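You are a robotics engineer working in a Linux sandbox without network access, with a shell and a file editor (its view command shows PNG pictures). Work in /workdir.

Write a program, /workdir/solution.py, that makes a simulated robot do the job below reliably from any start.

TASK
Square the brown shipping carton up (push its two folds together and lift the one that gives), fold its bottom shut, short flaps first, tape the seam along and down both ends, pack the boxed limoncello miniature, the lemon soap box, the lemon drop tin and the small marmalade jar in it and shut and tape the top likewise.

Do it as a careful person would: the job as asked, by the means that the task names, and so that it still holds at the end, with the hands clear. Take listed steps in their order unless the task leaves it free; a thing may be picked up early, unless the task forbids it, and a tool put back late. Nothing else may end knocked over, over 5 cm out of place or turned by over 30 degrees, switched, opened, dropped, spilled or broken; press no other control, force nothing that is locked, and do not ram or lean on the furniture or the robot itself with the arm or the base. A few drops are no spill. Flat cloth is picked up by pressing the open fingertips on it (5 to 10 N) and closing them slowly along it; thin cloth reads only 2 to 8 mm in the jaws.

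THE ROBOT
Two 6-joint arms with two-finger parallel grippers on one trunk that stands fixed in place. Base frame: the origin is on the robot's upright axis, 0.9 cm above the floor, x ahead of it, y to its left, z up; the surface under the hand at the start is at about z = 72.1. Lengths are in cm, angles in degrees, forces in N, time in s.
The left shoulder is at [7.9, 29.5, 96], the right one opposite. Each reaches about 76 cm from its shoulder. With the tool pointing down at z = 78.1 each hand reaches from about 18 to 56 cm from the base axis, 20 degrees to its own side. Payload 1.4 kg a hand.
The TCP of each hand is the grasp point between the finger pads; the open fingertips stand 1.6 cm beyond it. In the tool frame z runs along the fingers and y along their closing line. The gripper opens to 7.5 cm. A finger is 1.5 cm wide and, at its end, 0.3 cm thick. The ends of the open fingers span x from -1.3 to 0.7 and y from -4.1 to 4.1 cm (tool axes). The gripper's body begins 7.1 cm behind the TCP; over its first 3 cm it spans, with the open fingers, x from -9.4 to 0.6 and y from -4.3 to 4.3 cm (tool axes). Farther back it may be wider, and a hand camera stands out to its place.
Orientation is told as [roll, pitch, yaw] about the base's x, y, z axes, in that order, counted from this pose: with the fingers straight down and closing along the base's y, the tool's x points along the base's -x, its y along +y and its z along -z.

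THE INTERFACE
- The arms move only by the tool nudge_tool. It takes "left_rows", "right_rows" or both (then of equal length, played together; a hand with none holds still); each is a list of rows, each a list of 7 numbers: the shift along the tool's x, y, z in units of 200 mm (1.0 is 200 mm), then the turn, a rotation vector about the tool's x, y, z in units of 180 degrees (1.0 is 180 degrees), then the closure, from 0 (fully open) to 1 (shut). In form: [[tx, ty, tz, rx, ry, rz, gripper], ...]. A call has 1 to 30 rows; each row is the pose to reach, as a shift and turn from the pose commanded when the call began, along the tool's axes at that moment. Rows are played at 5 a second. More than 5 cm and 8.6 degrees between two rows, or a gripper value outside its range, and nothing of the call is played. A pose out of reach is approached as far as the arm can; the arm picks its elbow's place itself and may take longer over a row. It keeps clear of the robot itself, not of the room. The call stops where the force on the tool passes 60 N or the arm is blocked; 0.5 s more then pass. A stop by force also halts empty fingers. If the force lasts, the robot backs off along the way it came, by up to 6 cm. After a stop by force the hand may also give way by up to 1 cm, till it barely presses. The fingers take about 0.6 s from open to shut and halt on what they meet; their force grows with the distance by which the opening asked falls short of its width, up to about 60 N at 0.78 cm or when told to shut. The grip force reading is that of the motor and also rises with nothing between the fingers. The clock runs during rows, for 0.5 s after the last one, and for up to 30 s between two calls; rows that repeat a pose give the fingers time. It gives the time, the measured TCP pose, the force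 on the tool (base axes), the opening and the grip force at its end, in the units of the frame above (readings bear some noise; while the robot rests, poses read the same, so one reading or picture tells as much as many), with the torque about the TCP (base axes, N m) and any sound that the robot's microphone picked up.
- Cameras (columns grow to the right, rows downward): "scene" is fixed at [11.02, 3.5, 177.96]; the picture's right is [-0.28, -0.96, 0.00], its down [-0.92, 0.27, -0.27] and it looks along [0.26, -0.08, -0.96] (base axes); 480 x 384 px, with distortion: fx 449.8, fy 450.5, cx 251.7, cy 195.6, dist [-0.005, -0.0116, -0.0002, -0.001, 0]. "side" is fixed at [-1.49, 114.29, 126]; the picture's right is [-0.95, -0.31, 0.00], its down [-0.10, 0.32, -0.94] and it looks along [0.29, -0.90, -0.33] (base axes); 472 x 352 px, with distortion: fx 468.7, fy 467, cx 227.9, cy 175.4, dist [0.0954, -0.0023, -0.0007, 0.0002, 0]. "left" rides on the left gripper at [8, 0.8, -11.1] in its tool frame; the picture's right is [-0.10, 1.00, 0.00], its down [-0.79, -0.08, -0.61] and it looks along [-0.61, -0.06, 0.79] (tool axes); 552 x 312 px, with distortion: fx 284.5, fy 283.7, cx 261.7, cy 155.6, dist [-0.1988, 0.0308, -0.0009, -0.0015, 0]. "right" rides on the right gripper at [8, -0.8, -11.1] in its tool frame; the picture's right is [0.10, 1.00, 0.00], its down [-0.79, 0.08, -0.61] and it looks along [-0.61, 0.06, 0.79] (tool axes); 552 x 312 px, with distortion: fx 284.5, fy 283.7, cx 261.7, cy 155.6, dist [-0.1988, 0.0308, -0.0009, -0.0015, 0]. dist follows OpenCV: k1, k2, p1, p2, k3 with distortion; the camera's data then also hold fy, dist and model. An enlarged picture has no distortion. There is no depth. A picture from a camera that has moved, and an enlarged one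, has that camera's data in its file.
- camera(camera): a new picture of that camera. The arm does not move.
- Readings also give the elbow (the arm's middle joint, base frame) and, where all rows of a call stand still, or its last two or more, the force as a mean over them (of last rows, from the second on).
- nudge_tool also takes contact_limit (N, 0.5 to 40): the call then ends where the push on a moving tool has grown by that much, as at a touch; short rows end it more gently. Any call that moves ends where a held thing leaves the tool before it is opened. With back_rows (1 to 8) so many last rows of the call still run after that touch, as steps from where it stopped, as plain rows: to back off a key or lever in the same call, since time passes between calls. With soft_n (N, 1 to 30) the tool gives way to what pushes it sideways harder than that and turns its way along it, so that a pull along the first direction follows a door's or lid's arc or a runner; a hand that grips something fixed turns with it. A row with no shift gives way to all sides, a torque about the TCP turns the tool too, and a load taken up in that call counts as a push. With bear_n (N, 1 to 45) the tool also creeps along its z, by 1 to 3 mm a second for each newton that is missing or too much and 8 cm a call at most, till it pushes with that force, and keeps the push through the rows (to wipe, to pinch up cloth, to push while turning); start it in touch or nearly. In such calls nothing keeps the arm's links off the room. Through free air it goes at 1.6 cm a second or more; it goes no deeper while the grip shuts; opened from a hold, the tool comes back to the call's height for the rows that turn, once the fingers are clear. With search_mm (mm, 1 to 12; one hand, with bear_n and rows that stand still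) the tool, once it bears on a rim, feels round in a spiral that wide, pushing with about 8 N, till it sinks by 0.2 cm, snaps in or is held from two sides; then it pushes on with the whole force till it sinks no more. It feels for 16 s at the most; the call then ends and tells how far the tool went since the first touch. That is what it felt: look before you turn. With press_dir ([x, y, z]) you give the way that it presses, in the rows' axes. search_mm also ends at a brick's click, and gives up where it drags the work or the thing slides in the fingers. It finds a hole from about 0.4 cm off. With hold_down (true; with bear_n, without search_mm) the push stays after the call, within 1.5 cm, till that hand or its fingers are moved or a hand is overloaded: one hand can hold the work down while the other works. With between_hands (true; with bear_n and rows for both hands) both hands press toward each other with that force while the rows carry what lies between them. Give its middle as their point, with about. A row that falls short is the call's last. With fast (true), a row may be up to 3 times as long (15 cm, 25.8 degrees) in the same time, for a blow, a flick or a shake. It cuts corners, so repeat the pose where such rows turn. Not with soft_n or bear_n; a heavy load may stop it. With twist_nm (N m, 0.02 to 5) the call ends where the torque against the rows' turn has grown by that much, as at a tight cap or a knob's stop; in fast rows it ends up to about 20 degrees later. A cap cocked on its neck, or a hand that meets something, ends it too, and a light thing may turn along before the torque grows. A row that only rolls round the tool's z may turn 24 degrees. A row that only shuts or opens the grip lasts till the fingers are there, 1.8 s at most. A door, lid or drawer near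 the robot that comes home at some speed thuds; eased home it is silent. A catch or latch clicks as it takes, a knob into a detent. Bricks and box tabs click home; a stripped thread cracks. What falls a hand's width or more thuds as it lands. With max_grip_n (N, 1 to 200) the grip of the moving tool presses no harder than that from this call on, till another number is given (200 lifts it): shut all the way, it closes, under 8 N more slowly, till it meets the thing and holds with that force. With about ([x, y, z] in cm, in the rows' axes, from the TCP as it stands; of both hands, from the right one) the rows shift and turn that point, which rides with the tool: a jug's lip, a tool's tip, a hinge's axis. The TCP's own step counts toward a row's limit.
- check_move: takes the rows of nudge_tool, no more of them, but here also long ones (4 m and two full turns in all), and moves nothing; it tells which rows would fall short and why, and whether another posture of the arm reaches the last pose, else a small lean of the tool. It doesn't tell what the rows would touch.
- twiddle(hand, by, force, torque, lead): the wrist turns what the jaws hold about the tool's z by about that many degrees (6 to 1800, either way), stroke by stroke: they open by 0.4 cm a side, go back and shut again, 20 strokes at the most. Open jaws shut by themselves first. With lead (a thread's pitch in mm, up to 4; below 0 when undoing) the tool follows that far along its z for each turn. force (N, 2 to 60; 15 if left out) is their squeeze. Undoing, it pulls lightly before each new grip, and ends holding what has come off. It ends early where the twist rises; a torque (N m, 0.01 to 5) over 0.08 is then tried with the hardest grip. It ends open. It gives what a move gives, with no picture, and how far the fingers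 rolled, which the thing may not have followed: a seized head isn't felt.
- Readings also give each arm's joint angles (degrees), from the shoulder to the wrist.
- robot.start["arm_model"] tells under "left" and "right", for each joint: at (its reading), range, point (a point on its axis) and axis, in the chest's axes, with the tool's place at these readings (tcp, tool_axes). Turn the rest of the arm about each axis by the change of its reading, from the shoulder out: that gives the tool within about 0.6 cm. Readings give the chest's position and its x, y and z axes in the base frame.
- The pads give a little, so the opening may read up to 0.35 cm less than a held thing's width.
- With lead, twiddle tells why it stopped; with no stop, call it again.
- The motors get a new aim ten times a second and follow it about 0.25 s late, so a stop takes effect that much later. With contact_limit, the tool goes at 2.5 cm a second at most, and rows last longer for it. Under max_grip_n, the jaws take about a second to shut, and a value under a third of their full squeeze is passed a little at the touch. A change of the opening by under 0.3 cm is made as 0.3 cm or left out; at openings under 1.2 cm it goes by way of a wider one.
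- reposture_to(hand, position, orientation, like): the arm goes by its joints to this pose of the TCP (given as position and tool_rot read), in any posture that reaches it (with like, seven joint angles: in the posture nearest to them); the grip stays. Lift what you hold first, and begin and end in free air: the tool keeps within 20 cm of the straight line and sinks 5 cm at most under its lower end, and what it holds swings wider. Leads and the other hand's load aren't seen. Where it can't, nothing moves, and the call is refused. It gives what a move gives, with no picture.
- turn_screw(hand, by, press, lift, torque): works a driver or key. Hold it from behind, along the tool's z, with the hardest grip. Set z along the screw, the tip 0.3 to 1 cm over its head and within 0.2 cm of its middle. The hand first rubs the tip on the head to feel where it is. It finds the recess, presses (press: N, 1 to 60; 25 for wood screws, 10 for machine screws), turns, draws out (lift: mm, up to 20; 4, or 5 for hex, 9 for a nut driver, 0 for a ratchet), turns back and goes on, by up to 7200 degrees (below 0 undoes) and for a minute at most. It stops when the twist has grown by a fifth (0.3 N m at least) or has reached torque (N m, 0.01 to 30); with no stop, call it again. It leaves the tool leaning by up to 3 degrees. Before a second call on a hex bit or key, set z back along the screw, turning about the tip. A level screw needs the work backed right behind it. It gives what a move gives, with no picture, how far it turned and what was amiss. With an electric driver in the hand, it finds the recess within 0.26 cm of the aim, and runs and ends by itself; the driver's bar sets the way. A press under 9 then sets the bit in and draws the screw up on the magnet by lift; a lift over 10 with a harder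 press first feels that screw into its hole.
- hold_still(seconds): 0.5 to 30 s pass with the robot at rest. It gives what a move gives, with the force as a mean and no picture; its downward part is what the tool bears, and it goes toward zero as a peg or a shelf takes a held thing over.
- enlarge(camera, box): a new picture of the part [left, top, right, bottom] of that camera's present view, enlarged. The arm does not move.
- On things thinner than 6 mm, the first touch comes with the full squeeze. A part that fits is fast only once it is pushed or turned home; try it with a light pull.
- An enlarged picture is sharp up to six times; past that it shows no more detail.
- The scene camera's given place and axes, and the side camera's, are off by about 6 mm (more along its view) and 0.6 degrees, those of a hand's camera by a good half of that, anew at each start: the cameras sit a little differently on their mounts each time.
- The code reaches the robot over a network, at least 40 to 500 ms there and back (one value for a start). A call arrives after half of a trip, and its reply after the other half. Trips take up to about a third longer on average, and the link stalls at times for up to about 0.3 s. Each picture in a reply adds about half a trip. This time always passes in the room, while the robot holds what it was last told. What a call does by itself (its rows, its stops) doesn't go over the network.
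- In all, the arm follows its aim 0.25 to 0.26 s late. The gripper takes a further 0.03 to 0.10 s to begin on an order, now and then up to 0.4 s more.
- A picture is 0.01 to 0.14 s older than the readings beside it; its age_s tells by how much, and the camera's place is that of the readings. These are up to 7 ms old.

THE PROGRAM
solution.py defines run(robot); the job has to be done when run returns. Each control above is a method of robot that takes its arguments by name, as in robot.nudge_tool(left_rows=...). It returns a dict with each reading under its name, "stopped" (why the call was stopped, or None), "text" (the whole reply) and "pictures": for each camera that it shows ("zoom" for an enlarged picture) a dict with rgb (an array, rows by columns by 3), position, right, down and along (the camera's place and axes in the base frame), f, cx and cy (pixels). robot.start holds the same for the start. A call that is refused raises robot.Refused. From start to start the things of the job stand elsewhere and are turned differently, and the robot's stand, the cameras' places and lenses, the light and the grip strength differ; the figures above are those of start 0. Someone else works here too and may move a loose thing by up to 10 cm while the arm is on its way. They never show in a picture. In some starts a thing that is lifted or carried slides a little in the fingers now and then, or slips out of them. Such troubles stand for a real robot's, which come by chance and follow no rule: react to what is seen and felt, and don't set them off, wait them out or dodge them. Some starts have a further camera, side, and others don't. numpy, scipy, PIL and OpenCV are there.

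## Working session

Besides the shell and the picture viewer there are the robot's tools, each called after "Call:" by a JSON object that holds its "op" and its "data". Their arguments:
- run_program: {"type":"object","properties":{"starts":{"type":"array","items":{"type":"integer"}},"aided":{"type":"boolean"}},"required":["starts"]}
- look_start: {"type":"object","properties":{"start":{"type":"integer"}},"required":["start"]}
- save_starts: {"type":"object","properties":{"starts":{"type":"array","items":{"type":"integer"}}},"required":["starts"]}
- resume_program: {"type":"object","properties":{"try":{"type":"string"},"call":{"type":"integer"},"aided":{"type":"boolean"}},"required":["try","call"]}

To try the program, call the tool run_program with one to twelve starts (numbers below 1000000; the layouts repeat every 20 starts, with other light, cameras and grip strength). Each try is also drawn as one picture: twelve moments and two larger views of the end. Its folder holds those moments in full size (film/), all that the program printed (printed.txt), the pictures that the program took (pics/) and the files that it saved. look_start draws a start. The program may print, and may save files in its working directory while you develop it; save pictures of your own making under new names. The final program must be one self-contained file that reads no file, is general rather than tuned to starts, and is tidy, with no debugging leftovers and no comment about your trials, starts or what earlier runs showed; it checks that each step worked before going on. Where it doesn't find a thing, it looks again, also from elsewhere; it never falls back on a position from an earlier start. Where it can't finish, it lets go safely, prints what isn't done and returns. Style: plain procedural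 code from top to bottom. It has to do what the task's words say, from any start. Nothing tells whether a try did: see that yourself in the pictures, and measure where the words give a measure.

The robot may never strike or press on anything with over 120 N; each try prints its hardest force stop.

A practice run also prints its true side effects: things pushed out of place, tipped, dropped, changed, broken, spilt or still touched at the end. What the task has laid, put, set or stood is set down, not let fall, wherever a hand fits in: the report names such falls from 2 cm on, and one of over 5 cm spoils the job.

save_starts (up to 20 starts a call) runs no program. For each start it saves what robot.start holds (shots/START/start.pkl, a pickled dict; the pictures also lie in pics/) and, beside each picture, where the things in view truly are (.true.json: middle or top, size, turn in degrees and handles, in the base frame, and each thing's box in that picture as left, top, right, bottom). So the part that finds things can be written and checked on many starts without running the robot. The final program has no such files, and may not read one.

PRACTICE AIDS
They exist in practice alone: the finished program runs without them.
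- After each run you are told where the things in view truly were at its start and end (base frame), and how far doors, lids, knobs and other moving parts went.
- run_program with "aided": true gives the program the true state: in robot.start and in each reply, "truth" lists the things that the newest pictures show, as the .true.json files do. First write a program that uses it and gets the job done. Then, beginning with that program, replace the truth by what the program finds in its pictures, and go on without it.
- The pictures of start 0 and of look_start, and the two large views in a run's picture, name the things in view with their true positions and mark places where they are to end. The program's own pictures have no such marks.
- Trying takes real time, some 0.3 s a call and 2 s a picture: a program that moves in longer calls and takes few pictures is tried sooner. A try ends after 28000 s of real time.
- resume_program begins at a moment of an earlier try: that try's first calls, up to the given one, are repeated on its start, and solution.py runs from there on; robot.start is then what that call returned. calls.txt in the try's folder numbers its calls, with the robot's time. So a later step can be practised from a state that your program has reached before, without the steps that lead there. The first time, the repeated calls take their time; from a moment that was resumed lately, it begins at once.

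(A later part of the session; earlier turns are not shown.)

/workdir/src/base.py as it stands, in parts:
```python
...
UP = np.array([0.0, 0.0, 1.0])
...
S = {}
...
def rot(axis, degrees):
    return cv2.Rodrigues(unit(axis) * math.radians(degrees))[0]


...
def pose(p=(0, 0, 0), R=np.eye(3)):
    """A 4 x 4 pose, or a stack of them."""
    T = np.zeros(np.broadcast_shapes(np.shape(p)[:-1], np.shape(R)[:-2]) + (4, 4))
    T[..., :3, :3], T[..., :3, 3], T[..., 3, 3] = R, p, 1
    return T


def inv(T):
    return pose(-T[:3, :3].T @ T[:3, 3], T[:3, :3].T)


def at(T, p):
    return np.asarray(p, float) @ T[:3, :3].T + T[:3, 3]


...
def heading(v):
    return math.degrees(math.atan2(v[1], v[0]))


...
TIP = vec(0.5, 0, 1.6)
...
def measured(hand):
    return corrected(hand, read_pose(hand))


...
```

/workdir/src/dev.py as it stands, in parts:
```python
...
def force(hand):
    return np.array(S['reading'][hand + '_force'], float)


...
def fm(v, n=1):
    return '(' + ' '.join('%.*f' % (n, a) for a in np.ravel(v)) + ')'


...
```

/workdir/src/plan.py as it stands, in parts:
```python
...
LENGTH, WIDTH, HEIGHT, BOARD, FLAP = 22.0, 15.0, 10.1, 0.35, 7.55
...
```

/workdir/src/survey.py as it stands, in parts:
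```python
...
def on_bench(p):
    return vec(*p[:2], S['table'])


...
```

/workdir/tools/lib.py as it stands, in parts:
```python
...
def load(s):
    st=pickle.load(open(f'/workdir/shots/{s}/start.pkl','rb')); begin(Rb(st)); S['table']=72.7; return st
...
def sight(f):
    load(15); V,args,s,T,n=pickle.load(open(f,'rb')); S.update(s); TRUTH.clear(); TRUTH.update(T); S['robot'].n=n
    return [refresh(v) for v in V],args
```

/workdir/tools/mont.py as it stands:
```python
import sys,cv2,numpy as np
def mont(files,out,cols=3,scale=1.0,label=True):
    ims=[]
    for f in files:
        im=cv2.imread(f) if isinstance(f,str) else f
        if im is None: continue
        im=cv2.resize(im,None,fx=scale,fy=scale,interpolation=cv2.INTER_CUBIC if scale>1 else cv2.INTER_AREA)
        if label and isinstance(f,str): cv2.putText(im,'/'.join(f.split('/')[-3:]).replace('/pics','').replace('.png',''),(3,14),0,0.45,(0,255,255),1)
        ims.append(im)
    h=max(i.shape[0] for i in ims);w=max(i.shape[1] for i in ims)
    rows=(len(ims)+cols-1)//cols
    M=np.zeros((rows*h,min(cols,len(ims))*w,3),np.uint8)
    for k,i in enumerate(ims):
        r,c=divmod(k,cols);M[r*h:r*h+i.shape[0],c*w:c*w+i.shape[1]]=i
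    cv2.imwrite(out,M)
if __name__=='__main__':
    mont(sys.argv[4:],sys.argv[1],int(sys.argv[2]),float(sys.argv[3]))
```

```bash
cd /workdir && cat tools/lib.py | head -60; cat > tools/ha.py <<'EOF'
exec(open('/workdir/tools/lib.py').read())
for d in sorted(sum((glob.glob('/workdir/runs/'+a+'*') for a in sys.argv[1:]),[])):
    try: log=pickle.load(open(d+'/log.pkl','rb'))
    except Exception: continue
    for i,(n,r,a) in enumerate(log):
        if 'snap' in str(r.get('heard')):
            fs=[f for f in glob.glob(d+'/sight_*') if int(f[-8:-4])>n]
            if not fs: continue
            sight(min(fs)); K=S['carton']; C=pose(on_bench(K[:3,3]),rot(UP,heading(K[:3,0]))); top=K[2,3]+HEIGHT/2+BOARD/2-S['table']
            S['reading']=r; T=inv(C)@measured('left')
            print(d[-11:],n,'bottom' if K[2,1]<0 else 'top   ',fm(at(T,TIP)-top*UP),'z',fm(T[:3,2],2),'x',fm(T[:3,0],2),'y',fm(T[:3,1],2),fm(force('left')@C[:3,:3],0))
EOF
python3 tools/ha.py 083 09
```

```text
import sys,os
sys.path.insert(0,'/workdir/tools')
from mont import mont
for _p in os.environ.get('PARTS','base plan see spot find survey square handle tape close pack dev').split(): exec(compile(open(f'/workdir/src/{_p}.py').read(),_p,'exec'))
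def draw(view,boxes,camera=None,im=None,col=None):
    im=view['rgb'][:,:,::-1].astype(np.uint8).copy() if im is None else im
    camera=view['pose'] if camera is None else camera
    w,l,n,c=edge_marks(view,camera,boxes)
    if len(w):
        for p,k in zip(project(view,mark_places(boxes,w,l),camera)[0],np.abs(c).argmax(1)): cv2.circle(im,tuple((p*8).round().astype(int)),6,col or [(0,0,255),(0,255,0),(255,0,0)][k],-1,cv2.LINE_AA,3)
    cv2.drawContours(im,cv2.findContours(view['hidden'],cv2.RETR_LIST,cv2.CHAIN_APPROX_NONE)[0],-1,(255,255,0),1)
    return im
class Rb:
    def __init__(s,st): s.start=st
def load(s):
    st=pickle.load(open(f'/workdir/shots/{s}/start.pkl','rb')); begin(Rb(st)); S['table']=72.7; return st
def ck(f,s=15):
    load(s); c=pickle.load(open('/workdir/runs/'+f,'rb')); S.update(c[0]); TRUTH.clear(); TRUTH.update(c[1])
def refresh(v):
    v['rgb']=v['rgb'].astype(np.float32); soft=np.log(cv2.GaussianBlur(v['rgb'],(0,0),0.6)+8)
    v['warmth'],v['light']=soft[...,0]-soft[...,2],soft[...,:2].mean(-1)
    if v['owner']=='scene': paint(v['hidden'], v, at(PLATE[0], CUBE * (PLATE[1] + 0.5)))
    return v
def survey_of(s):
    load(s); V,T,K,z=pickle.load(open(f'/workdir/runs/0{68 if s<12 else 69}_start{s}/survey.pkl','rb'))
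    for v in V.values(): refresh(v)
    L=pickle.load(open('/workdir/tools/lay.pkl','rb'))[s]
    return V,{**L['T'],**T},L
def mapim(a):
    a=np.asarray(a)
    if a.dtype==bool: a=a*255
    a=np.clip(a,0,255).astype(np.uint8)
    a=np.dstack([a]*3) if a.ndim==2 else a[:,:,::-1]
    return a[::-1,::-1].copy()
def mp(p): return (int(MAP.shape[1]-1-(p[1]-MAP[0,0,1])/MAP_CELL),int(MAP.shape[0]-1-(p[0]-MAP[0,0,0])/MAP_CELL))
import glob
def sight(f):
    load(15); V,args,s,T,n=pickle.load(open(f,'rb')); S.update(s); TRUTH.clear(); TRUTH.update(T); S['robot'].n=n
    return [refresh(v) for v in V],args
083_start10 427 bottom (-5.3 6.3 -1.1) z (0.52 -0.67 -0.53) x (-0.68 0.05 -0.73) y (0.52 0.74 -0.43) (0 -0 25)
083_start10 868 top    (-5.6 -0.3 -1.0) z (0.59 -0.15 -0.79) x (-0.78 0.17 -0.61) y (0.22 0.97 -0.01) (-0 -0 23)
083_start10 871 top    (-5.6 -0.3 -0.9) z (0.59 -0.15 -0.79) x (-0.78 0.17 -0.61) y (0.22 0.97 -0.01) (-1 -1 23)
083_start10 901 top    (-5.4 6.3 -1.1) z (0.49 -0.59 -0.64) x (-0.87 -0.31 -0.39) y (0.03 0.75 -0.66) (-1 -1 26)
083_start10 902 top    (-5.4 6.3 -1.1) z (0.49 -0.59 -0.64) x (-0.87 -0.31 -0.39) y (0.03 0.75 -0.66) (-1 -0 26)
083_start10 929 top    (-5.8 -0.3 -1.2) z (0.62 -0.01 -0.78) x (-0.78 -0.01 -0.62) y (-0.01 1.00 -0.01) (-6 -0 24)
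083_start10 932 top    (-5.8 -0.3 -1.2) z (0.62 -0.01 -0.78) x (-0.78 -0.01 -0.62) y (-0.01 1.00 -0.01) (-6 -1 25)
083_start10 970 top    (-56.9 17.4 34.1) z (0.20 0.74 -0.65) x (-0.16 -0.63 -0.76) y (-0.97 0.25 -0.01) (-0 -1 -0)
083_start10 992 top    (-5.8 -0.3 -1.1) z (0.62 -0.01 -0.79) x (-0.79 -0.01 -0.62) y (-0.01 1.00 -0.01) (-5 -0 26)
083_start10 995 top    (-5.9 -0.3 -1.1) z (0.62 -0.01 -0.79) x (-0.79 -0.01 -0.62) y (-0.01 1.00 -0.01) (-5 -1 25)
083_start10 1033 top    (-57.0 17.1 34.1) z (0.20 0.74 -0.64) x (-0.16 -0.62 -0.77) y (-0.97 0.25 -0.00) (-2 1 -1)
083_start10 1055 top    (-5.8 -0.3 -1.1) z (0.62 -0.01 -0.79) x (-0.79 -0.01 -0.62) y (-0.00 1.00 -0.01) (-5 -1 25)
083_start10 1058 top    (-5.9 -0.4 -1.1) z (0.62 -0.01 -0.79) x (-0.79 -0.01 -0.62) y (-0.00 1.00 -0.01) (-6 0 25)
083_start10 1094 top    (-5.4 5.9 -1.0) z (0.84 -0.37 -0.40) x (-0.55 -0.54 -0.64) y (0.02 0.75 -0.66) (-0 -1 19)
083_start10 1096 top    (-5.4 5.9 -1.0) z (0.84 -0.37 -0.40) x (-0.55 -0.54 -0.64) y (0.02 0.75 -0.66) (-1 -1 20)
083_start10 1127 top    (-5.6 -0.7 -1.2) z (0.69 -0.01 -0.72) x (-0.72 -0.02 -0.69) y (-0.01 1.00 -0.02) (-5 -1 23)
083_start10 1132 top    (-4.4 -0.5 -1.2) z (0.73 -0.01 -0.69) x (-0.69 -0.02 -0.73) y (-0.01 1.00 -0.02) (-1 0 19)
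083_start10 1169 top    (-59.2 6.7 37.1) z (-0.06 0.73 -0.68) x (-0.13 -0.68 -0.72) y (-0.99 0.05 0.14) (0 1 2)
083_start13 498 bottom (-5.6 6.3 -1.1) z (0.54 -0.66 -0.53) x (-0.69 0.02 -0.73) y (0.49 0.75 -0.44) (-0 -0 24)
083_start13 973 top    (-3.6 1.2 -0.9) z (0.74 0.03 -0.67) x (-0.68 0.01 -0.74) y (-0.02 1.00 0.02) (-2 1 17)
083_start13 1003 top    (-5.4 6.3 -1.4) z (0.67 -0.52 -0.54) x (-0.73 -0.33 -0.59) y (0.13 0.79 -0.60) (1 -0 20)
083_start13 1004 top    (-5.4 6.3 -1.4) z (0.67 -0.52 -0.54) x (-0.73 -0.33 -0.59) y (0.13 0.79 -0.60) (1 -0 20)
083_start13 1030 top    (-5.6 0.4 -1.1) z (0.68 -0.00 -0.73) x (-0.73 0.01 -0.68) y (0.01 1.00 0.00) (-6 0 23)
083_start13 1034 top    (-5.6 0.4 -1.1) z (0.68 -0.00 -0.73) x (-0.73 0.01 -0.68) y (0.01 1.00 0.00) (-6 0 23)
083_start13 1063 top    (-5.5 6.3 -1.3) z (0.66 -0.53 -0.53) x (-0.74 -0.33 -0.59) y (0.14 0.78 -0.61) (1 -1 21)
083_start13 1064 top    (-5.5 6.3 -1.3) z (0.66 -0.53 -0.53) x (-0.74 -0.33 -0.59) y (0.13 0.78 -0.61) (1 -0 20)
083_start13 1106 top    (-5.5 0.5 -1.1) z (0.68 -0.00 -0.73) x (-0.73 0.01 -0.68) y (0.01 1.00 0.00) (-6 -0 22)
083_start13 1109 top    (-5.5 0.5 -1.1) z (0.68 -0.00 -0.73) x (-0.73 0.01 -0.68) y (0.01 1.00 0.00) (-6 1 22)
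083_start13 1140 top    (-5.4 6.4 -1.3) z (0.66 -0.52 -0.54) x (-0.74 -0.33 -0.59) y (0.13 0.79 -0.60) (-3 -0 20)
083_start14 369 bottom (-4.1 7.0 -1.0) z (0.61 -0.60 -0.52) x (-0.78 -0.56 -0.26) y (-0.13 0.56 -0.81) (-0 -2 24)
083_start14 834 top    (-3.6 1.8 -0.8) z (0.74 0.04 -0.68) x (-0.68 0.01 -0.74) y (-0.02 1.00 0.04) (-3 0 21)
083_start14 840 top    (-3.6 1.8 -0.8) z (0.74 0.04 -0.68) x (-0.68 0.02 -0.74) y (-0.02 1.00 0.04) (-2 1 20)
083_start14 858 top    (-8.9 5.1 -1.7) z (0.38 -0.64 -0.67) x (-0.92 -0.32 -0.21) y (-0.08 0.70 -0.71) (-4 -2 27)
083_start15 373 bottom (-5.0 5.8 -0.9) z (0.52 -0.68 -0.51) x (-0.66 0.05 -0.75) y (0.54 0.73 -0.42) (-2 -1 24)
083_start15 836 top    (-5.6 -0.9 -0.7) z (0.58 -0.16 -0.80) x (-0.78 0.18 -0.60) y (0.23 0.97 -0.02) (-0 -2 23)
083_start15 872 top    (-5.3 5.9 -1.1) z (0.49 -0.70 -0.52) x (-0.67 0.08 -0.74) y (0.56 0.71 -0.43) (3 0 25)
083_start15 873 top    (-5.3 5.9 -1.1) z (0.49 -0.70 -0.52) x (-0.67 0.08 -0.74) y (0.56 0.71 -0.43) (1 0 25)
083_start16 383 bottom (-5.5 6.3 -1.3) z (0.49 -0.59 -0.64) x (-0.87 -0.32 -0.37) y (0.02 0.74 -0.67) (1 -0 26)
083_start17 519 bottom (-5.5 6.2 -1.1) z (0.52 -0.66 -0.53) x (-0.69 0.04 -0.72) y (0.50 0.75 -0.44) (-2 -1 26)
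083_start17 1034 top    (-5.2 6.6 -1.1) z (0.50 -0.58 -0.64) x (-0.86 -0.34 -0.37) y (-0.00 0.74 -0.67) (-0 -1 27)
083_start17 1035 top    (-5.2 6.6 -1.1) z (0.50 -0.58 -0.64) x (-0.86 -0.34 -0.37) y (-0.00 0.74 -0.67) (-0 -0 27)
/083_start2 363 bottom (-5.5 5.9 -0.9) z (0.51 -0.68 -0.52) x (-0.68 0.05 -0.73) y (0.53 0.73 -0.44) (-0 -1 25)
/083_start2 371 bottom (-57.5 31.0 27.3) z (0.16 0.75 -0.64) x (-0.13 -0.63 -0.77) y (-0.98 0.21 0.00) (1 0 1)
/083_start2 431 bottom (-4.8 7.6 -1.3) z (0.73 -0.56 -0.40) x (-0.62 -0.78 -0.03) y (-0.29 0.27 -0.92) (-0 1 22)
/083_start6 385 bottom (-5.2 6.9 -1.2) z (0.42 -0.64 -0.65) x (-0.85 -0.02 -0.53) y (0.33 0.77 -0.54) (-2 -1 25)
/083_start6 838 top    (-5.4 0.7 -0.8) z (0.58 -0.13 -0.80) x (-0.78 0.17 -0.60) y (0.21 0.98 -0.00) (-2 -1 22)
/083_start6 839 top    (-5.4 0.7 -0.8) z (0.58 -0.13 -0.80) x (-0.78 0.17 -0.60) y (0.21 0.98 -0.00) (-2 -0 22)
/083_start6 870 top    (-5.2 7.1 -0.9) z (0.61 -0.58 -0.54) x (-0.69 -0.05 -0.73) y (0.40 0.81 -0.43) (-2 -1 23)
/083_start6 871 top    (-5.2 7.1 -0.9) z (0.61 -0.58 -0.54) x (-0.69 -0.05 -0.73) y (0.40 0.81 -0.43) (-1 -1 23)
/083_start6 932 top    (-5.2 7.2 -1.0) z (0.63 -0.56 -0.54) x (-0.76 -0.28 -0.59) y (0.18 0.78 -0.60) (-2 -1 23)
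/083_start6 933 top    (-5.2 7.2 -1.0) z (0.63 -0.56 -0.54) x (-0.76 -0.28 -0.59) y (0.18 0.78 -0.60) (-2 -1 23)
/083_start8 1098 bottom (-5.5 7.0 -1.2) z (0.44 -0.62 -0.65) x (-0.85 -0.04 -0.53) y (0.31 0.78 -0.54) (0 2 26)
/083_start8 1586 top    (-5.5 6.1 -1.1) z (0.52 -0.56 -0.64) x (-0.85 -0.36 -0.38) y (-0.02 0.74 -0.67) (0 -0 27)
/083_start8 1587 top    (-5.5 6.1 -1.1) z (0.52 -0.56 -0.64) x (-0.85 -0.36 -0.38) y (-0.02 0.74 -0.67) (1 -1 26)
/095_start0 401 bottom (-5.5 6.4 -1.2) z (0.55 -0.65 -0.53) x (-0.69 0.01 -0.72) y (0.47 0.76 -0.44) (-2 -2 24)
/095_start0 1001 top    (-5.2 6.8 -0.9) z (0.45 -0.62 -0.65) x (-0.89 -0.24 -0.38) y (0.08 0.75 -0.66) (1 1 26)
/095_start2 372 bottom (-5.5 5.9 -1.0) z (0.52 -0.68 -0.52) x (-0.68 0.03 -0.73) y (0.51 0.74 -0.45) (-2 -1 25)
/095_start9 497 bottom (-5.3 5.9 -1.3) z (0.57 -0.63 -0.53) x (-0.74 -0.67 0.00) y (-0.36 0.39 -0.85) (-2 -2 25)
/096_start2 1227 top    (-5.7 6.2 -1.2) z (0.43 -0.64 -0.64) x (-0.85 -0.04 -0.53) y (0.32 0.77 -0.56) (-0 -0 26)
/098_start7 622 bottom (-5.4 6.0 -1.1) z (0.45 -0.62 -0.64) x (-0.89 -0.27 -0.37) y (0.06 0.73 -0.68) (-2 -1 27)
/098_start7 1285 top    (-5.6 5.9 -1.2) z (0.51 -0.58 -0.64) x (-0.86 -0.35 -0.37) y (-0.01 0.74 -0.67) (-0 -1 26)
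/099_start1 463 bottom (-5.5 6.3 -1.0) z (0.53 -0.66 -0.52) x (-0.68 0.03 -0.73) y (0.50 0.75 -0.44) (0 -0 25)
/099_start1 576 bottom (-5.4 6.2 -1.1) z (0.53 -0.67 -0.52) x (-0.68 0.03 -0.73) y (0.50 0.74 -0.44) (-2 -0 24)
/099_start1 688 bottom (-5.4 6.0 -1.0) z (0.53 -0.67 -0.52) x (-0.68 0.03 -0.73) y (0.51 0.74 -0.44) (1 0 24)
/099_start1 831 bottom (-5.4 6.2 -1.1) z (0.53 -0.67 -0.52) x (-0.68 0.04 -0.74) y (0.51 0.74 -0.43) (-2 -1 24)
/099_start1 973 bottom (-5.8 6.2 -1.2) z (0.52 -0.67 -0.53) x (-0.70 0.02 -0.72) y (0.49 0.74 -0.46) (-3 0 24)
099_start10 443 bottom (-5.2 5.8 -1.0) z (0.47 -0.61 -0.64) x (-0.86 -0.46 -0.20) y (-0.18 0.65 -0.74) (-2 -1 26)
099_start10 1082 top    (-5.3 5.5 -1.0) z (0.50 -0.57 -0.65) x (-0.86 -0.33 -0.38) y (0.00 0.75 -0.66) (-1 -0 26)
099_start11 468 bottom (-5.6 6.0 -1.2) z (0.54 -0.65 -0.53) x (-0.83 -0.52 -0.21) y (-0.14 0.55 -0.82) (-2 -1 26)
099_start13 440 bottom (-5.6 6.1 -1.2) z (0.65 -0.54 -0.53) x (-0.74 -0.32 -0.58) y (0.14 0.78 -0.62) (-2 0 22)
099_start13 1007 top    (-5.7 5.7 -1.4) z (0.47 -0.60 -0.64) x (-0.88 -0.29 -0.38) y (0.04 0.74 -0.67) (0 -1 27)
099_start13 1008 top    (-5.7 5.7 -1.4) z (0.47 -0.60 -0.64) x (-0.88 -0.29 -0.38) y (0.04 0.74 -0.67) (1 -0 27)
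099_start14 402 bottom (-5.0 5.8 -0.9) z (0.55 -0.73 -0.39) x (-0.83 -0.49 -0.25) y (-0.01 0.47 -0.88) (-2 -1 25)
099_start14 990 top    (-5.1 6.2 -1.0) z (0.54 -0.56 -0.63) x (-0.84 -0.36 -0.40) y (-0.01 0.75 -0.66) (0 -1 26)
099_start16 428 bottom (-5.4 6.2 -1.1) z (0.49 -0.59 -0.64) x (-0.87 -0.31 -0.38) y (0.02 0.74 -0.67) (-0 1 27)
099_start16 980 top    (-55.4 27.4 34.5) z (0.24 0.74 -0.63) x (-0.19 -0.60 -0.78) y (-0.95 0.31 -0.00) (1 -1 2)
099_start16 1037 top    (-5.2 6.9 -1.1) z (0.54 -0.65 -0.53) x (-0.68 0.03 -0.73) y (0.50 0.76 -0.43) (-2 -1 25)
099_start18 429 bottom (-5.1 6.8 -1.1) z (0.54 -0.54 -0.64) x (-0.84 -0.38 -0.39) y (-0.03 0.75 -0.66) (1 -0 26)
099_start18 1019 top    (-5.0 7.1 -1.1) z (0.42 -0.64 -0.65) x (-0.85 -0.01 -0.53) y (0.33 0.77 -0.54) (-2 -1 26)
099_start19 504 bottom (-5.5 5.7 -1.1) z (0.53 -0.66 -0.53) x (-0.69 0.03 -0.73) y (0.50 0.75 -0.44) (-2 -2 24)
099_start19 1152 top    (-5.9 5.4 -1.3) z (0.50 -0.58 -0.64) x (-0.86 -0.34 -0.37) y (-0.00 0.74 -0.67) (-1 -1 26)
/099_start3 382 bottom (-5.0 6.1 -1.2) z (0.56 -0.64 -0.52) x (-0.82 -0.53 -0.23) y (-0.13 0.55 -0.82) (-2 -1 26)
/099_start5 522 bottom (-5.4 6.2 -1.1) z (0.47 -0.61 -0.64) x (-0.87 -0.46 -0.19) y (-0.18 0.64 -0.74) (-1 -2 26)
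```

```bash
cd /workdir && python3 - <<'EOF'
import pickle
for s,a,b in ((3,355,390),(5,500,529),(11,440,474),(10,415,449),(14,375,408)):
    log=pickle.load(open(f'runs/099_start{s}/log.pkl','rb'))
    L=[(n,r['left_finger_gap'],r['left_finger_force']) for n,r,_ in log if a<=n<=b]
    print(s,' '.join('%d:%.2f/%.0f'%x for x in L[:6]+L[-7:]))
EOF
grep -n "def park" -A22 src/*.py | cut -d- -f3- | head -40
```

```text
3 356:0.00/45 357:0.00/46 358:0.00/46 359:0.00/45 360:0.00/46 361:0.00/46 382:0.00/46 383:0.00/46 385:0.00/46 387:0.00/45 388:0.00/46 389:0.00/46 390:0.00/45
5 501:0.00/42 502:0.00/43 503:0.00/43 504:0.00/43 505:0.00/43 506:0.00/43 521:0.00/43 522:0.00/43 523:0.00/43 525:0.00/43 527:0.00/43 528:0.00/43 529:0.00/42
11 440:7.48/0 442:0.00/46 443:0.00/46 444:0.00/47 445:0.00/47 446:0.00/46 468:0.00/46 469:0.00/46 470:0.00/46 471:0.00/46 472:0.00/46 473:0.00/46 474:0.00/46
10 415:7.38/0 416:7.38/0 417:7.38/0 418:7.38/0 420:7.49/0 422:0.00/35 441:0.00/35 442:0.00/36 443:0.00/35 444:0.00/36 446:0.00/36 448:0.00/36 449:0.00/36
14 376:0.00/37 377:0.00/37 378:0.00/36 379:0.00/37 380:0.00/36 381:0.00/37 402:0.00/37 403:0.00/37 404:0.00/37 405:0.00/37 406:0.00/37 407:0.00/38 408:0.00/37
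src/find.py:89:def park(*hands):
    """Takes the hands out of the view, giving all things a wide berth. A hand that a stop has put off its aim is set right there."""
    for hand in hands:
        T = tool_pose(hand, vec(-25, -25, 85, 70, 90, 0))
        if apart(T, S['aim'][hand])[0] > 3:
            if clearance(hand, S['aim'][hand])[1] < 5:
                move(speed=22, **{hand: way_out(hand, 6)})
            travel(hand, T, margin=6)
            if (apart(T, measured(hand)) > vec(1.1, 4)).any():
                print('   bearings', hand, fm(apart(T, measured(hand))))  #dev
                take_bearings(hand)


def calibrate():
    """Looks at the flat carton from many postures, to learn where the hands and cameras truly are."""
    for _ in range(3):
        K, views = S['carton'], []
        for hand in HANDS:
            views += [look_from(hand, T) for T in viewpoints(hand, K[:3, 3], 9)]
            park(hand)
        views.append(see_flat_carton(on_bench(K[:3, 3]), 15))
        if np.linalg.norm(apart(K, S['carton']) / vec(0.4, 1.5)) < 1:
            break
```

```bash
cd /workdir && echo == 1; grep -vE "^   (hold|close gun|gun grip|check)" runs/099_start1/log.txt | tail -n 48 | cut -c1-170; echo == 4; cat runs/099_start4/log.txt | head -40 | cut -c1-220
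```

```text
== 1
[489] take_stock: (39 -24 -55) a88  sh0.55 WIDE6 | a89 
   seam (-0.3 -0.2 -0.1 -0.1 0.0 0.1 0.2 0.3 0.4)
[493] tape_end: (39 -24 -54) a88 (90 37) sh0.53 WIDE7 | a89 bb=90 fb=90
[526] front (0 0 1 1) 12/12: (39 -24 -55) a88 (46 90) sh0.51 WIDE8 | a89 bb=90 fb=90
   push 9.5
   [576] heard: snap
   tape 5 9 3 True 26
[591] tape_end: (39 -24 -55) a88  sh0.54 WIDE6 | a89 
   seam (-0.2 -0.2 -0.1 -0.1 0.0 0.1 0.2 0.3 0.4)
Trouble: the tape does not hold the bottom shut
   FAILED [592] tape_end:2054
[602] take_stock: (39 -24 -55) a88  sh0.54 WIDE6 | a89 
   seam (-0.3 -0.2 -0.1 -0.1 0.0 0.1 0.2 0.3 0.4)
[606] tape_end: (39 -24 -54) a88 (90 37) sh0.51 WIDE9 | a89 bb=90 fb=90
[638] front (0 0 1 0) 12/12: (39 -24 -55) a88 (46 90) sh0.52 WIDE8 | a89 bb=90 fb=90
   push 9.5
   [688] heard: snap
   tape 5 9 3 True 26
[703] tape_end: (39 -24 -54) a88  sh0.55 WIDE6 | a89 
   seam (-0.2 -0.2 -0.1 -0.1 0.0 0.1 0.2 0.3 0.4)
Trouble: the tape does not hold the bottom shut
   FAILED [704] tape_end:2054
[712] take_stock: (39 -24 -54) a88  sh0.55 | a89 
   seam (-0.2 -0.2 -0.1 -0.0 0.0 0.1 0.2 0.3 0.4)
[716] tape_end: (39 -24 -54) a88 (90 37) sh0.54 WIDE7 | a89 bb=90 fb=90
[748] front (0 0 1 0) 12/12: (39 -24 -54) a88 (34 90) sh0.52 WIDE8 | a89 bb=90 fb=90
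[782] front (0 0 1 0) 13/13: (39 -24 -55) a88 (46 90) sh0.52 WIDE8 | a89 bb=90 fb=90
   push 9.5
   [831] heard: snap
   tape 5 9 3 True 26
[844] tape_end: (39 -24 -55) a88  sh0.56 | a89 
   seam (-0.3 -0.2 -0.1 -0.0 0.0 0.1 0.2 0.3 0.4)
Trouble: the tape does not hold the bottom shut
   FAILED [845] tape_end:2054
[853] take_stock: (39 -24 -55) a88  sh0.55 | a89 
   seam (-0.3 -0.2 -0.1 -0.1 0.0 0.1 0.2 0.3 0.4)
[857] tape_end: (39 -24 -55) a88 (90 37) sh0.57 WIDE5 | a89 bb=90 fb=90
[890] front (0 0 1 0) 12/12: (39 -24 -54) a88 (34 90) sh0.53 WIDE7 | a89 bb=90 fb=90
[924] front (0 0 1 0) 13/13: (39 -24 -54) a88 (46 90) sh0.53 WIDE7 | a89 bb=90 fb=90
   push 9.5
   [973] heard: snap
   tape 4 9 2 True 26
[986] tape_end: (39 -24 -55) a88  sh0.59 | a89 
   seam (-0.3 -0.2 -0.1 -0.1 0.0 0.1 0.2 0.3 0.4)
Trouble: the tape does not hold the bottom shut
   FAILED [987] tape_end:2054
[995] take_stock: (39 -24 -55) a88  sh0.58 | a89 
Not done: tape the bottom, pack the goods, fold the top shut, tape the top, put the tape gun back
== 4
   seek tin scene 0.62 (48.9 15.6 73.8) 13 0.0 2
   seek jar scene 0.68 (39.8 17.9 73.8) 17 0.0 2
   squaring place (46 -14 -116) 7.8 room 5.1; now (43 -10 -68) -7.7
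   check every row is in reach
   squaring place (46 -14 -116) 7.8 room 5.1; now (48 -12 -107) 7.2
   calibrated on 18 of 19 tips 4 cost 44 table 72.58
   calibrated on 19 of 19 tips 4 cost 40 table 72.60
   seek tin scene 0.63 (50.1 14.3 73.5) 13 0.0 2
   seek jar scene 0.68 (41.0 16.6 73.5) 11 0.0 2
CHECKPOINT 1 call 93 clock 233.7
   squaring place (46 -14 -116) 7.8 room 4.4; now (49 -14 -108) 7.1
[117] push_folds: (47 -19 -107) a38  sh0.78 | a38 
[128] overbend: (49 -14 -107) a86  sh0.66 | a85 
[140] overbend: (53 -5 -75) a98  sh0.69 WIDE34 | a82  OFF 0.2 180
CHECKPOINT 2 call 141 clock 400.8
[159] lay_carton: (57 -6 -57) a105  sh0.60 WIDE8 | a75  OFF 0.2 180
[177] lay_carton: (58 -6 -16) a113  sh0.60 WIDE126 | a68  OFF 0.2 180
[195] lay_carton: (60 -4 35) a110  sh0.63 WIDE129 | a71  OFF 0.2 180
Trouble: the left hand cannot reach where it should go
   FAILED [195] travel:524 < lay_carton:1546 < stand_carton:1568 < shut_bottom:2014
[203] take_stock: (60 -4 35) a110 (-0 0 1 1) sh0.68 | a71 bt=1 ft=0 lt=1 rt=-0 OFF 0.3 180
Trouble: the left hand cannot reach where it should go
   FAILED [203] travel:524 < lay_carton:1546 < stand_carton:1568 < shut_bottom:2014
[211] take_stock: (60 -4 35) a110 (-0 0 1 1) sh0.68 | a71 bt=1 ft=0 lt=1 rt=-0 OFF 0.3 180
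Trouble: the left hand cannot reach where it should go
   FAILED [211] travel:524 < lay_carton:1546 < stand_carton:1568 < shut_bottom:2014
[219] take_stock: (60 -4 35) a110 (-0 0 1 1) sh0.68 | a134 bt=1 ft=0 lt=1 rt=-0 OFF 11.2 178
Trouble: the left hand cannot reach where it should go
   FAILED [219] travel:524 < lay_carton:1546 < stand_carton:1568 < shut_bottom:2014
[227] take_stock: (60 -4 35) a110 (-0 0 1 1) sh0.69 | a134 bt=1 ft=0 lt=1 rt=-0 OFF 11.2 178
Trouble: the left hand cannot reach where it should go
   FAILED [227] travel:524 < lay_carton:1546 < stand_carton:1568 < shut_bottom:2014
[235] take_stock: (60 -4 35) a110 (-0 0 1 1) sh0.69 | a134 bt=1 ft=0 lt=1 rt=-0 OFF 11.2 178
Not done: fold the bottom shut, tape the bottom, pack the goods, fold the top shut, tape the top, put the tape gun back
```

```bash
cd /workdir && echo == 12; cat runs/099_start12/log.txt | cut -c1-200
```

```text
== 12
   seek gun scene 0.44 (-15.2 -40.8 73.2) -22 5.0 6
   seek gun scene 0.44 (-14.9 -40.8 73.2) -22 5.0 6
   seek gun right 0.83 (23.9 -70.2 73.2) -6 0.0 6
   squaring place (42 -30 -110) 4.3 room 2.7; now (25 -27 -126) -21.1
   squaring place (42 -30 -110) 4.3 room 2.7; now (28 -29 -115) -9.7
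   squaring place (42 -30 -110) 4.3 room 2.7; now (30 -28 -119) -6.2
   squaring place (42 -30 -110) 4.3 room 2.7; now (36 -29 -123) -0.1
   squaring place (42 -30 -110) 4.3 room 2.7; now (37 -30 -124) 2.4
   calibrated on 17 of 17 tips 4 cost 55 table 72.01
   calibrated on 17 of 17 tips 4 cost 36 table 72.03
   seek gun scene 0.37 (72.4 -80.6 72.0) 149 0.0 6
   seek gun scene 0.40 (23.9 -69.3 72.0) -45 5.6875 6
   seek gun right 0.84 (24.2 -70.1 72.0) -4 0.0 6
CHECKPOINT 1 call 152 clock 387.1
   squaring place (42 -30 -110) 3.5 room 2.0; now (36 -31 -124) 0.2
   squaring place (42 -30 -110) 3.5 room 2.0; now (41 -30 -117) 0.8
   squaring place (42 -30 -110) 3.5 room 2.0; now (42 -30 -112) 2.9
[215] push_folds: (40 -35 -111) a30  sh0.86 | a29 
   check every row is in reach
[229] overbend: (44 -29 -105) a85  sh0.87 | a84 
[240] overbend: (44 -28 -105) a89  sh0.84 | a89 
CHECKPOINT 2 call 241 clock 663.5
[256] carry r -0.5 3-8 to (44 -28 -120): (44 -27 -119) a85  sh0.66 | a85 
[275] carry r 0.3 0-9 to (43 -28 -53): (43 -30 -52) a84  sh0.67 | a84 
   [279] stopped in row 12 (right hand): the held thing left the tool; the commanded pose is now the measured one
[288] bend: (46 -29 -50) a84 (4 -1) sh0.44 WIDE46 | a85 ft=-25 lb=-0 rb=1
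[300] bend: (42 -28 -33) a84 (0 29) sh0.43 WIDE16 | a83 ft=-24 lb=-0 rb=27
[312] bend: (46 -31 -42) a91 (6 26) sh0.38 WIDE82 | a91 bt=7 ft=-24 lb=-0 lt=-3 rb=26
[324] bend: (50 -27 -23) a87 (0 30) sh0.39 WIDE82 | a87 ft=-34 lb=-0 lt=-22 rb=26
Trouble: the carton is not to be seen
   FAILED [336] see_carton:1414 < fold_short_flaps:1999 < shut_bottom:2017
Trouble: the carton is not to be seen
   FAILED [346] see_carton:1414 < take_stock:2293
Not done: fold the bottom shut, tape the bottom, pack the goods, fold the top shut, tape the top, put the tape gun back
```

```bash
cd /workdir && cat src/square.py; head -36 runs/099_start1/log.txt | cut -c1-160; ls runs/099_start1/pics | tail -5; python3 - <<'EOF'
exec(open('/workdir/tools/lib.py').read())
ims=[]
for f in ['099_start1/sight_0984','099_start4/sight_0126','099_start4/sight_0138']:
    import glob
    d,n=f.split('/'); fs=sorted(glob.glob('runs/'+d+'/sight_*')); g=min(fs,key=lambda x:abs(int(x[-8:-4])-int(n[-4:])))
    V,a=sight(g); cv2.imwrite('/tmp/v%d.png'%len(ims),V[0]['rgb'][:,:,::-1]); ims.append(g)
print(ims)
EOF
python3 tools/mont.py /tmp/m.png 3 0.8 /tmp/v0.png /tmp/v1.png /tmp/v2.png
```

```text
# ---------------------------------------------------------------- squaring the carton

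FLAT_OUTLINE = outline((-LENGTH / 2, -HEIGHT / 2 - FLAP), (LENGTH / 2 + WIDTH, HEIGHT / 2 + FLAP))
PIN = vec(1, -10.8, 0.3)


def bench_frame():
    """The pose, on the bench, of the middle of the wall that the carton lies on."""
    C = S['carton'] @ pose((-WIDTH / 2 * math.cos(math.radians(S['angle'])), 0, 0))
    return pose(on_bench(C[:3, 3]), C[:3, :3])


def opened(C, angle):
    return C @ pose(fold_place(angle, WIDTH / 2) - (LENGTH / 2, 0, -BOARD)), angle, {}


def fold_place(angle, reach=WIDTH):
    """A point of the wall that rises as the carton opens."""
    return vec(LENGTH / 2 + reach * math.cos(math.radians(angle)), 0, reach * math.sin(math.radians(angle)))


def pushers(lean):
    """Hand rotations in which the flank of the closed fingers faces a fold, with their tips leaning so far along x."""
    return np.array([rot((1, 0, 0), spin) @ rot((0, -1, 0), lean) @ down(yaw) for spin in range(-30, 51, 5) for yaw in (90, -90)])


def rocked(T, C, degrees):
    return turned(T, at(T, TIP), C[:3, 1], degrees)


def pinning():
    """Tool poses, as seen from the carton, that pin its lower flap."""
    return placed([PIN], slanted(range(0, 91, 10), (35, 45, 55), range(-105, 106, 15)))


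def squaring_hands(C):
    """How well the hands can square the carton here, and their rotations: to stop the left fold, push the right one, pin a flap."""
    jobs = (('left', placed([(-11, -1, 0), (-13.2, -1, 0)], pushers(15)), (24, 0, -7), ()),
            ('right', placed([(25, -1, 0.5), (27.8, -1, 0), fold_place(45), fold_place(90)], pushers(-4)), (-24, 0, 0), ()),
            ('left', pinning(), (0, 0, 0), (28, 135)))
    merit, turns = [], []
    for hand, paths, push, angles in jobs:
        bonus = 8 * (utmost(hand, C @ paths[:, 0], (C[:3, :3] @ push, TIP))[1] - 1) if any(push) else 0
        boxes = boxes_but('carton') + [box for angle in angles for box in panels(*opened(C, angle)).values()]
        k, best = choose(hand, C @ paths, bonus - np.abs(paths[:, 0, 2, 0] + 0.3), 1.5, opening=0.1, boxes=boxes, touching=True, partner=False)
        merit.append(best)
        turns.append(paths[k, 0, :3, :3])
    return merit, turns


def squaring_place(now):
    """The best place to square the carton at, and how much better it is than the present one."""
    places = np.vstack([now, grid_of(np.arange(38, 56, 2), np.arange(-34, 1, 2), np.arange(-134, -79, 6))])
    needed = np.vstack([FLAT_OUTLINE, (-13, -1, 0.5), (29, -2, 0.5), *[(-16, y, 5) for y in range(-12, 13, 4)]])
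    room = room_for(bench_pose(places), needed, 5 + 0.9 * np.maximum(needed[:, 0] - LENGTH / 2, 0), 'carton')
    merit = np.minimum(room, 2.5) + 2 * np.minimum(room - 1, 0) - np.linalg.norm((places - (46, -15, -118)) / (4, 12, 12), axis=1)
    merit[0] -= 9 * (abs(now[2] + 107) > 32)
    tried = [(merit[k] + np.minimum(squaring_hands(bench_pose(places[k]))[0], 2).sum(), k) for k in [0, *np.argsort(-merit)[:60]]]
    if S.get('verbose'): print('   squaring place', fm(places[max(tried)[1]], 0), '%.1f room %.1f; now' % (max(tried)[0], room[max(tried)[1]]), fm(now, 0), '%.1f' % tried[0][0])  #dev
    return places[max(tried)[1]], max(tried)[0] - tried[0][0]


def slide_flat_carton(now, goal):
    """A fingertip of each hand presses on the flat carton, and they slide it to the goal, or to a station on a clear way there."""
    detours = np.random.default_rng(0).normal(size=(600, 3)) * np.linspace(0, 1, 600)[:, None]
    stations = (now + goal) / 2 + detours * (6, 6, 12)
    ways = np.concatenate([np.linspace(now, stations, 8)[1:], np.linspace(stations, goal, 8)[1:-1]])
    room = room_for(bench_pose(ways), FLAT_OUTLINE, 14, 'carton')
    k = np.argmax(np.minimum(room, 1).sum(0) - 2 * np.linalg.norm(detours, axis=1) ** 0.5)
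    way = bench_pose(np.linspace(now, goal if k == 0 and abs(goal[2] - now[2]) < 60 else stations[k], 7))
    spots, turns, paths, bonus = grid_of((-8, -2, 4, 10, 15), (-9, -3, 3, 9), 0.8), gripping(slanted(range(0, 360, 20), (10, 20, 30, 40, 50), range(0, 360, 20)), -UP), {}, {}
    for hand in HANDS:
        aside = SIDE[hand] * (spots - (3, 0, 0)) @ way[3, 1, :3]
        paths[hand] = np.concatenate([placed([at(C, p) for C in way], turns) for p in spots[aside > 3]])
        bonus[hand] = np.repeat(aside[aside > 3] / 8, len(turns)) - paths[hand][:, 0, 2, 2]
    paths = choose_pair(paths, bonus, 3, opening=0.1, touching=True, boxes=boxes_but('carton'))
    paths = {hand: path for hand, path in paths.items() if merits(hand, path[None], opening=0.1, touching=True, boxes=boxes_but('carton')) > 1}
    for hand in paths:
        travel(hand, eased(hand, shifted(paths[hand][0], 4 * UP)), 0.1)
    move(speed=4, wait=2, **{hand: [path[0], pressing(hand, path[0], (-8 * UP, TIP))] for hand, path in paths.items()})
    pulls = {hand: 3 * unit(path[1, :3, 3] - path[0, :3, 3]) for hand, path in paths.items()}
    for k in (1, 2, 3, 4, 5, 6, 6, 6):
        move(speed=5, **{hand: pressing(hand, path[k], (pulls[hand] - 7 * UP, TIP)) for hand, path in paths.items()})
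        pulls = {hand: np.clip(pulls[hand] + (path[k] - measured(hand))[:3, 3] * (1.2, 1.2, 0), -9, 9) for hand, path in paths.items()}
    move(speed=8, **{hand: [measured(hand), eased(hand, shifted(measured(hand), 5 * UP))] for hand in paths})
    note_carton(*opened(way[-1], FLAT_ANGLE))
    see_flat_carton(on_bench(S['carton'][:3, 3]), 22)


def place_flat_carton(tolerance):
    """Slides the flat carton till it lies about as well for squaring as it can."""
    for _ in range(6):
        C = bench_frame()
        now = vec(*C[:2, 3], wrap(heading(C[:3, 0]) + 110) - 110)
        goal, gain = squaring_place(now)
        if gain < tolerance:
            break
        slide_flat_carton(now, goal)


def tip_distance():
    return np.linalg.norm(at(measured('left'), TIP) - at(measured('right'), TIP))


def push_folds(newtons):
    """The hands push the two folds together, rocking till they bear evenly on them, and the right one lifts its fold as it gives."""
    C = bench_frame()
    (stop, push, _), along = squaring_hands(C)[1], C[:3, 0]
    stop, start = C @ placed((-11.7, -1, 0), stop), C @ placed((27.8, -1, 0), push)
    travel('left', eased('left', shifted(stop, 4 * UP - 1.5 * along)), 0.1)
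    move(speed=5, left=[shifted(stop, UP - 1.5 * along), shifted(stop, -1.5 * along), pressing('left', stop, (-3 * UP, TIP))])
    travel('right', eased('right', shifted(start, 4 * UP)), 0.1)
    move(speed=3, right=[start, shifted(start, -4 * along)])

    def squeeze(angle, strength=12, left=0, right=0):
        T = C @ placed(fold_place(angle) - (1.2, 1, 0.5), push)
        thrust = unit(at(stop, TIP) - at(T, TIP)) * strength
        move(speed=4, turn_speed=10, wait=2, left=pressing('left', rocked(stop, C, left), (-thrust * (1, 1, 0) - 7 * UP, TIP)),
             right=pressing('right', rocked(T, C, right), (thrust, TIP)))
        if S.get('verbose', 0) > 1: print('%d,%d,%d %.0f/%.0f d%.1f:%.1f' % (angle, left, right, -force('left') @ along, force('right') @ along, tip_distance(), true_carton()[1]), end=' | ')  #dev
        return tip_distance()

    flat = squeeze(FLAT_ANGLE)
    for left, right in ((0, 0), (-6, 0), (6, 0), (-6, -3), (6, -3), (-6, 3), (6, 3), (0, 0)):
        squeeze(7, newtons, left, right)
    squeeze(20, 15)
    gave = squeeze(38) < flat - 1
    for angle in (54, 68, 82) if gave else (20, FLAT_ANGLE):
        squeeze(angle, 10)
    shot()  #dev
    move(speed=6, right=list(C @ placed([fold_place(65, 15), fold_place(40, 16), fold_place(20, 17.5)], push)) if gave else start,
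         left=pressing('left', stop, (-3 * UP, TIP)))
    move(speed=8, left=[stop, eased('left', shifted(stop, 6 * UP - 2 * along))], right=eased('right', shifted(S['aim']['right'], 3 * UP)))
    note_carton(*opened(C, 30 if gave else FLAT_ANGLE))
    see_carton(spread=2.5, angle_spread=15)


def overbend():
    """With the lower flap pinned, pushes the walls so far past square that they spring back to square."""
    C, now = bench_frame(), S['angle']
    angles = np.r_[np.linspace(now - 12, 136, 9), 120, 100, 82]
    states = [opened(C, a) for a in np.maximum(angles, now)]
    points = [fold_place(a) - fold_place(max(a, 90), 2.2) + fold_place(0, 0) for a in angles]
    pushes = placed(points, gripping(slanted(range(90, 271, 15), (10, 20, 30, 40), range(0, 360, 15)), vec(-1, 0, 0)))
    pair = choose_pair({'left': C @ pinning().repeat(len(angles), 1), 'right': C @ pushes}, {'left': 0, 'right': -pushes[:, 0, 0, 2]},
                       opening=0.1, touching=True, **surroundings(states, ['right', 'back']))
    pin, way = pair['left'][0], pair['right']
    thrusts = [C[:3, :3] @ rot((0, -1, 0), a) @ UP * np.clip(a - rest, 0, 54) / 6 for a, rest in zip(angles, np.repeat((now, 85), (9, 3)))]
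    travel('left', pin @ pose((0, 0, -5)), 0.1)
    move(speed=4, left=[shifted(pin, 1.2 * UP), pin, pressing('left', pin, (-17 * UP, TIP))])
    travel('right', shifted(way[0], 2 * C[:3, 0]), 0.1)
    for part, wait in ((slice(9), 6), (slice(9, None), 0)):
        move(speed=7, wait=wait, right=[pressing('right', T, (thrust, TIP)) for T, thrust in zip(way[part], thrusts[part])],
             left=[pressing('left', pin, (-thrust * (1, 1, 0) - 17 * UP, TIP)) for thrust in thrusts[part]])
        if wait and S.get('verbose', 0) > 1: shot(); dbg('', 'right', TIP, C, ' '); true_carton('pushed')  #dev
    move(speed=6, left=[pin, pin @ pose((0, 0, -5))], right=shifted(way[-1], 4 * C[:3, 0] + 3 * UP))
    note_carton(*opened(C, 88))
    see_carton(spread=2, angle_spread=12)


def square_up():
    for attempt in range(8):
        if S['angle'] < 10:
            place_flat_carton(1 + attempt)
        if S['angle'] < 22:
            push_folds(22 + attempt)
        elif S['angle'] < 86.5 and S['carton'][2, 2] > 0.9:
            overbend()
        else:
            return
    raise Failed('the carton does not stay square')
   seek soap box scene 0.57 (54.1 -10.2 74.3) 23 0.0 9
   seek tin scene 0.58 (42.2 7.2 74.3) 7 0.0 2
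   squaring place (44 -32 -116) 5.2 room 2.8; now (42 -38 -108) -6.2
   squaring place (44 -32 -116) 5.2 room 2.8; now (44 -33 -116) 4.9
   calibrated on 14 of 14 tips 4 cost 30 table 73.09
   calibrated on 14 of 14 tips 4 cost 46 table 72.83
   seek soap box scene 0.57 (53.4 -10.2 73.7) 23 0.0 9
   seek tin scene 0.59 (41.5 7.3 73.7) 7 0.0 2
CHECKPOINT 1 call 76 clock 306.9
   squaring place (44 -32 -116) 5.1 room 3.2; now (43 -33 -116) 4.7
[102] push_folds: (41 -37 -116) a28  sh0.71 | a28 
   check every row is in reach
[118] overbend: (44 -32 -115) a88  sh0.71 | a87 
CHECKPOINT 2 call 119 clock 439.8
[134] carry r -0.3 3-8 to (44 -34 -130): (44 -33 -132) a85  sh0.72 | a85 
[153] carry r 0.4 0-9 to (39 -24 -55): (40 -25 -53) a84  sh0.64 | a84 
[163] bend: (40 -25 -53) a84 (26 1) sh0.65 | a84 lb=23 rb=0
[173] bend: (40 -25 -55) a85 (26 29) sh0.69 | a86 lb=23 rb=28
[202] pair (9 0 9 0 9 0) 9/17: (40 -25 -54) a85  sh0.61 | a86 
[228] right (3 0 4 0) 15/15: (40 -24 -53) a90 (68) sh0.64 WIDE2 | a90 lb=67
[263] left (3 1 4 1) 15/15: (40 -25 -51) a90 (68 70) sh0.59 | a90 lb=67 rb=68
[273] crease r 1.9/2.1: (40 -24 -51) a87  sh0.49 WIDE10 | a87 lb=125
[281] crease r 2.1/2.1: (39 -25 -47) a87  sh0.63 | a87 
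[300] carry r 1.9 0-9 to (39 -24 -55): (38 -25 -55) a87  sh0.61 | a87 
[334] back (8 0 10 1) 16/16: (39 -24 -54) a88 (50 -2) sh0.54 WIDE7 | a87 bb=-1 fb=50
[379] front (4 -1 9 6) 17/17: (39 -24 -55) a88 (52 50) sh0.62 | a89 bb=52 fb=49
CHECKPOINT 3 call 380 clock 867.9
   gun move [-2.  2. 10.] room 18.4
   close gun 0.58 (-0.7 0.2) 1
   gun move [0. 2. 0.] room 17.8
   close gun 0.55 (-0.5 -0.2) 3
   close gun 0.67 (-0.2 0.0) 1
   gun grip 2.2
   hold 3.0 share 0.69 aim 13.5 real 6.6 (60 41 74 15 94 3)
   push 9.5
   hold 2.6 share 0.92 aim 8.2 real 5.3 (40 56 50 39 38 -18)
971_zoom.png
972_zoom.json
972_zoom.png
974_right.json
974_right.png
['runs/099_start1/sight_0986.pkl', 'runs/099_start4/sight_0128.pkl', 'runs/099_start4/sight_0138.pkl'][ WARN:0@0.240] global loadsave.cpp:1063 imwrite_ Unsupported depth image for selected encoder is fallbacked to CV_8U.
```

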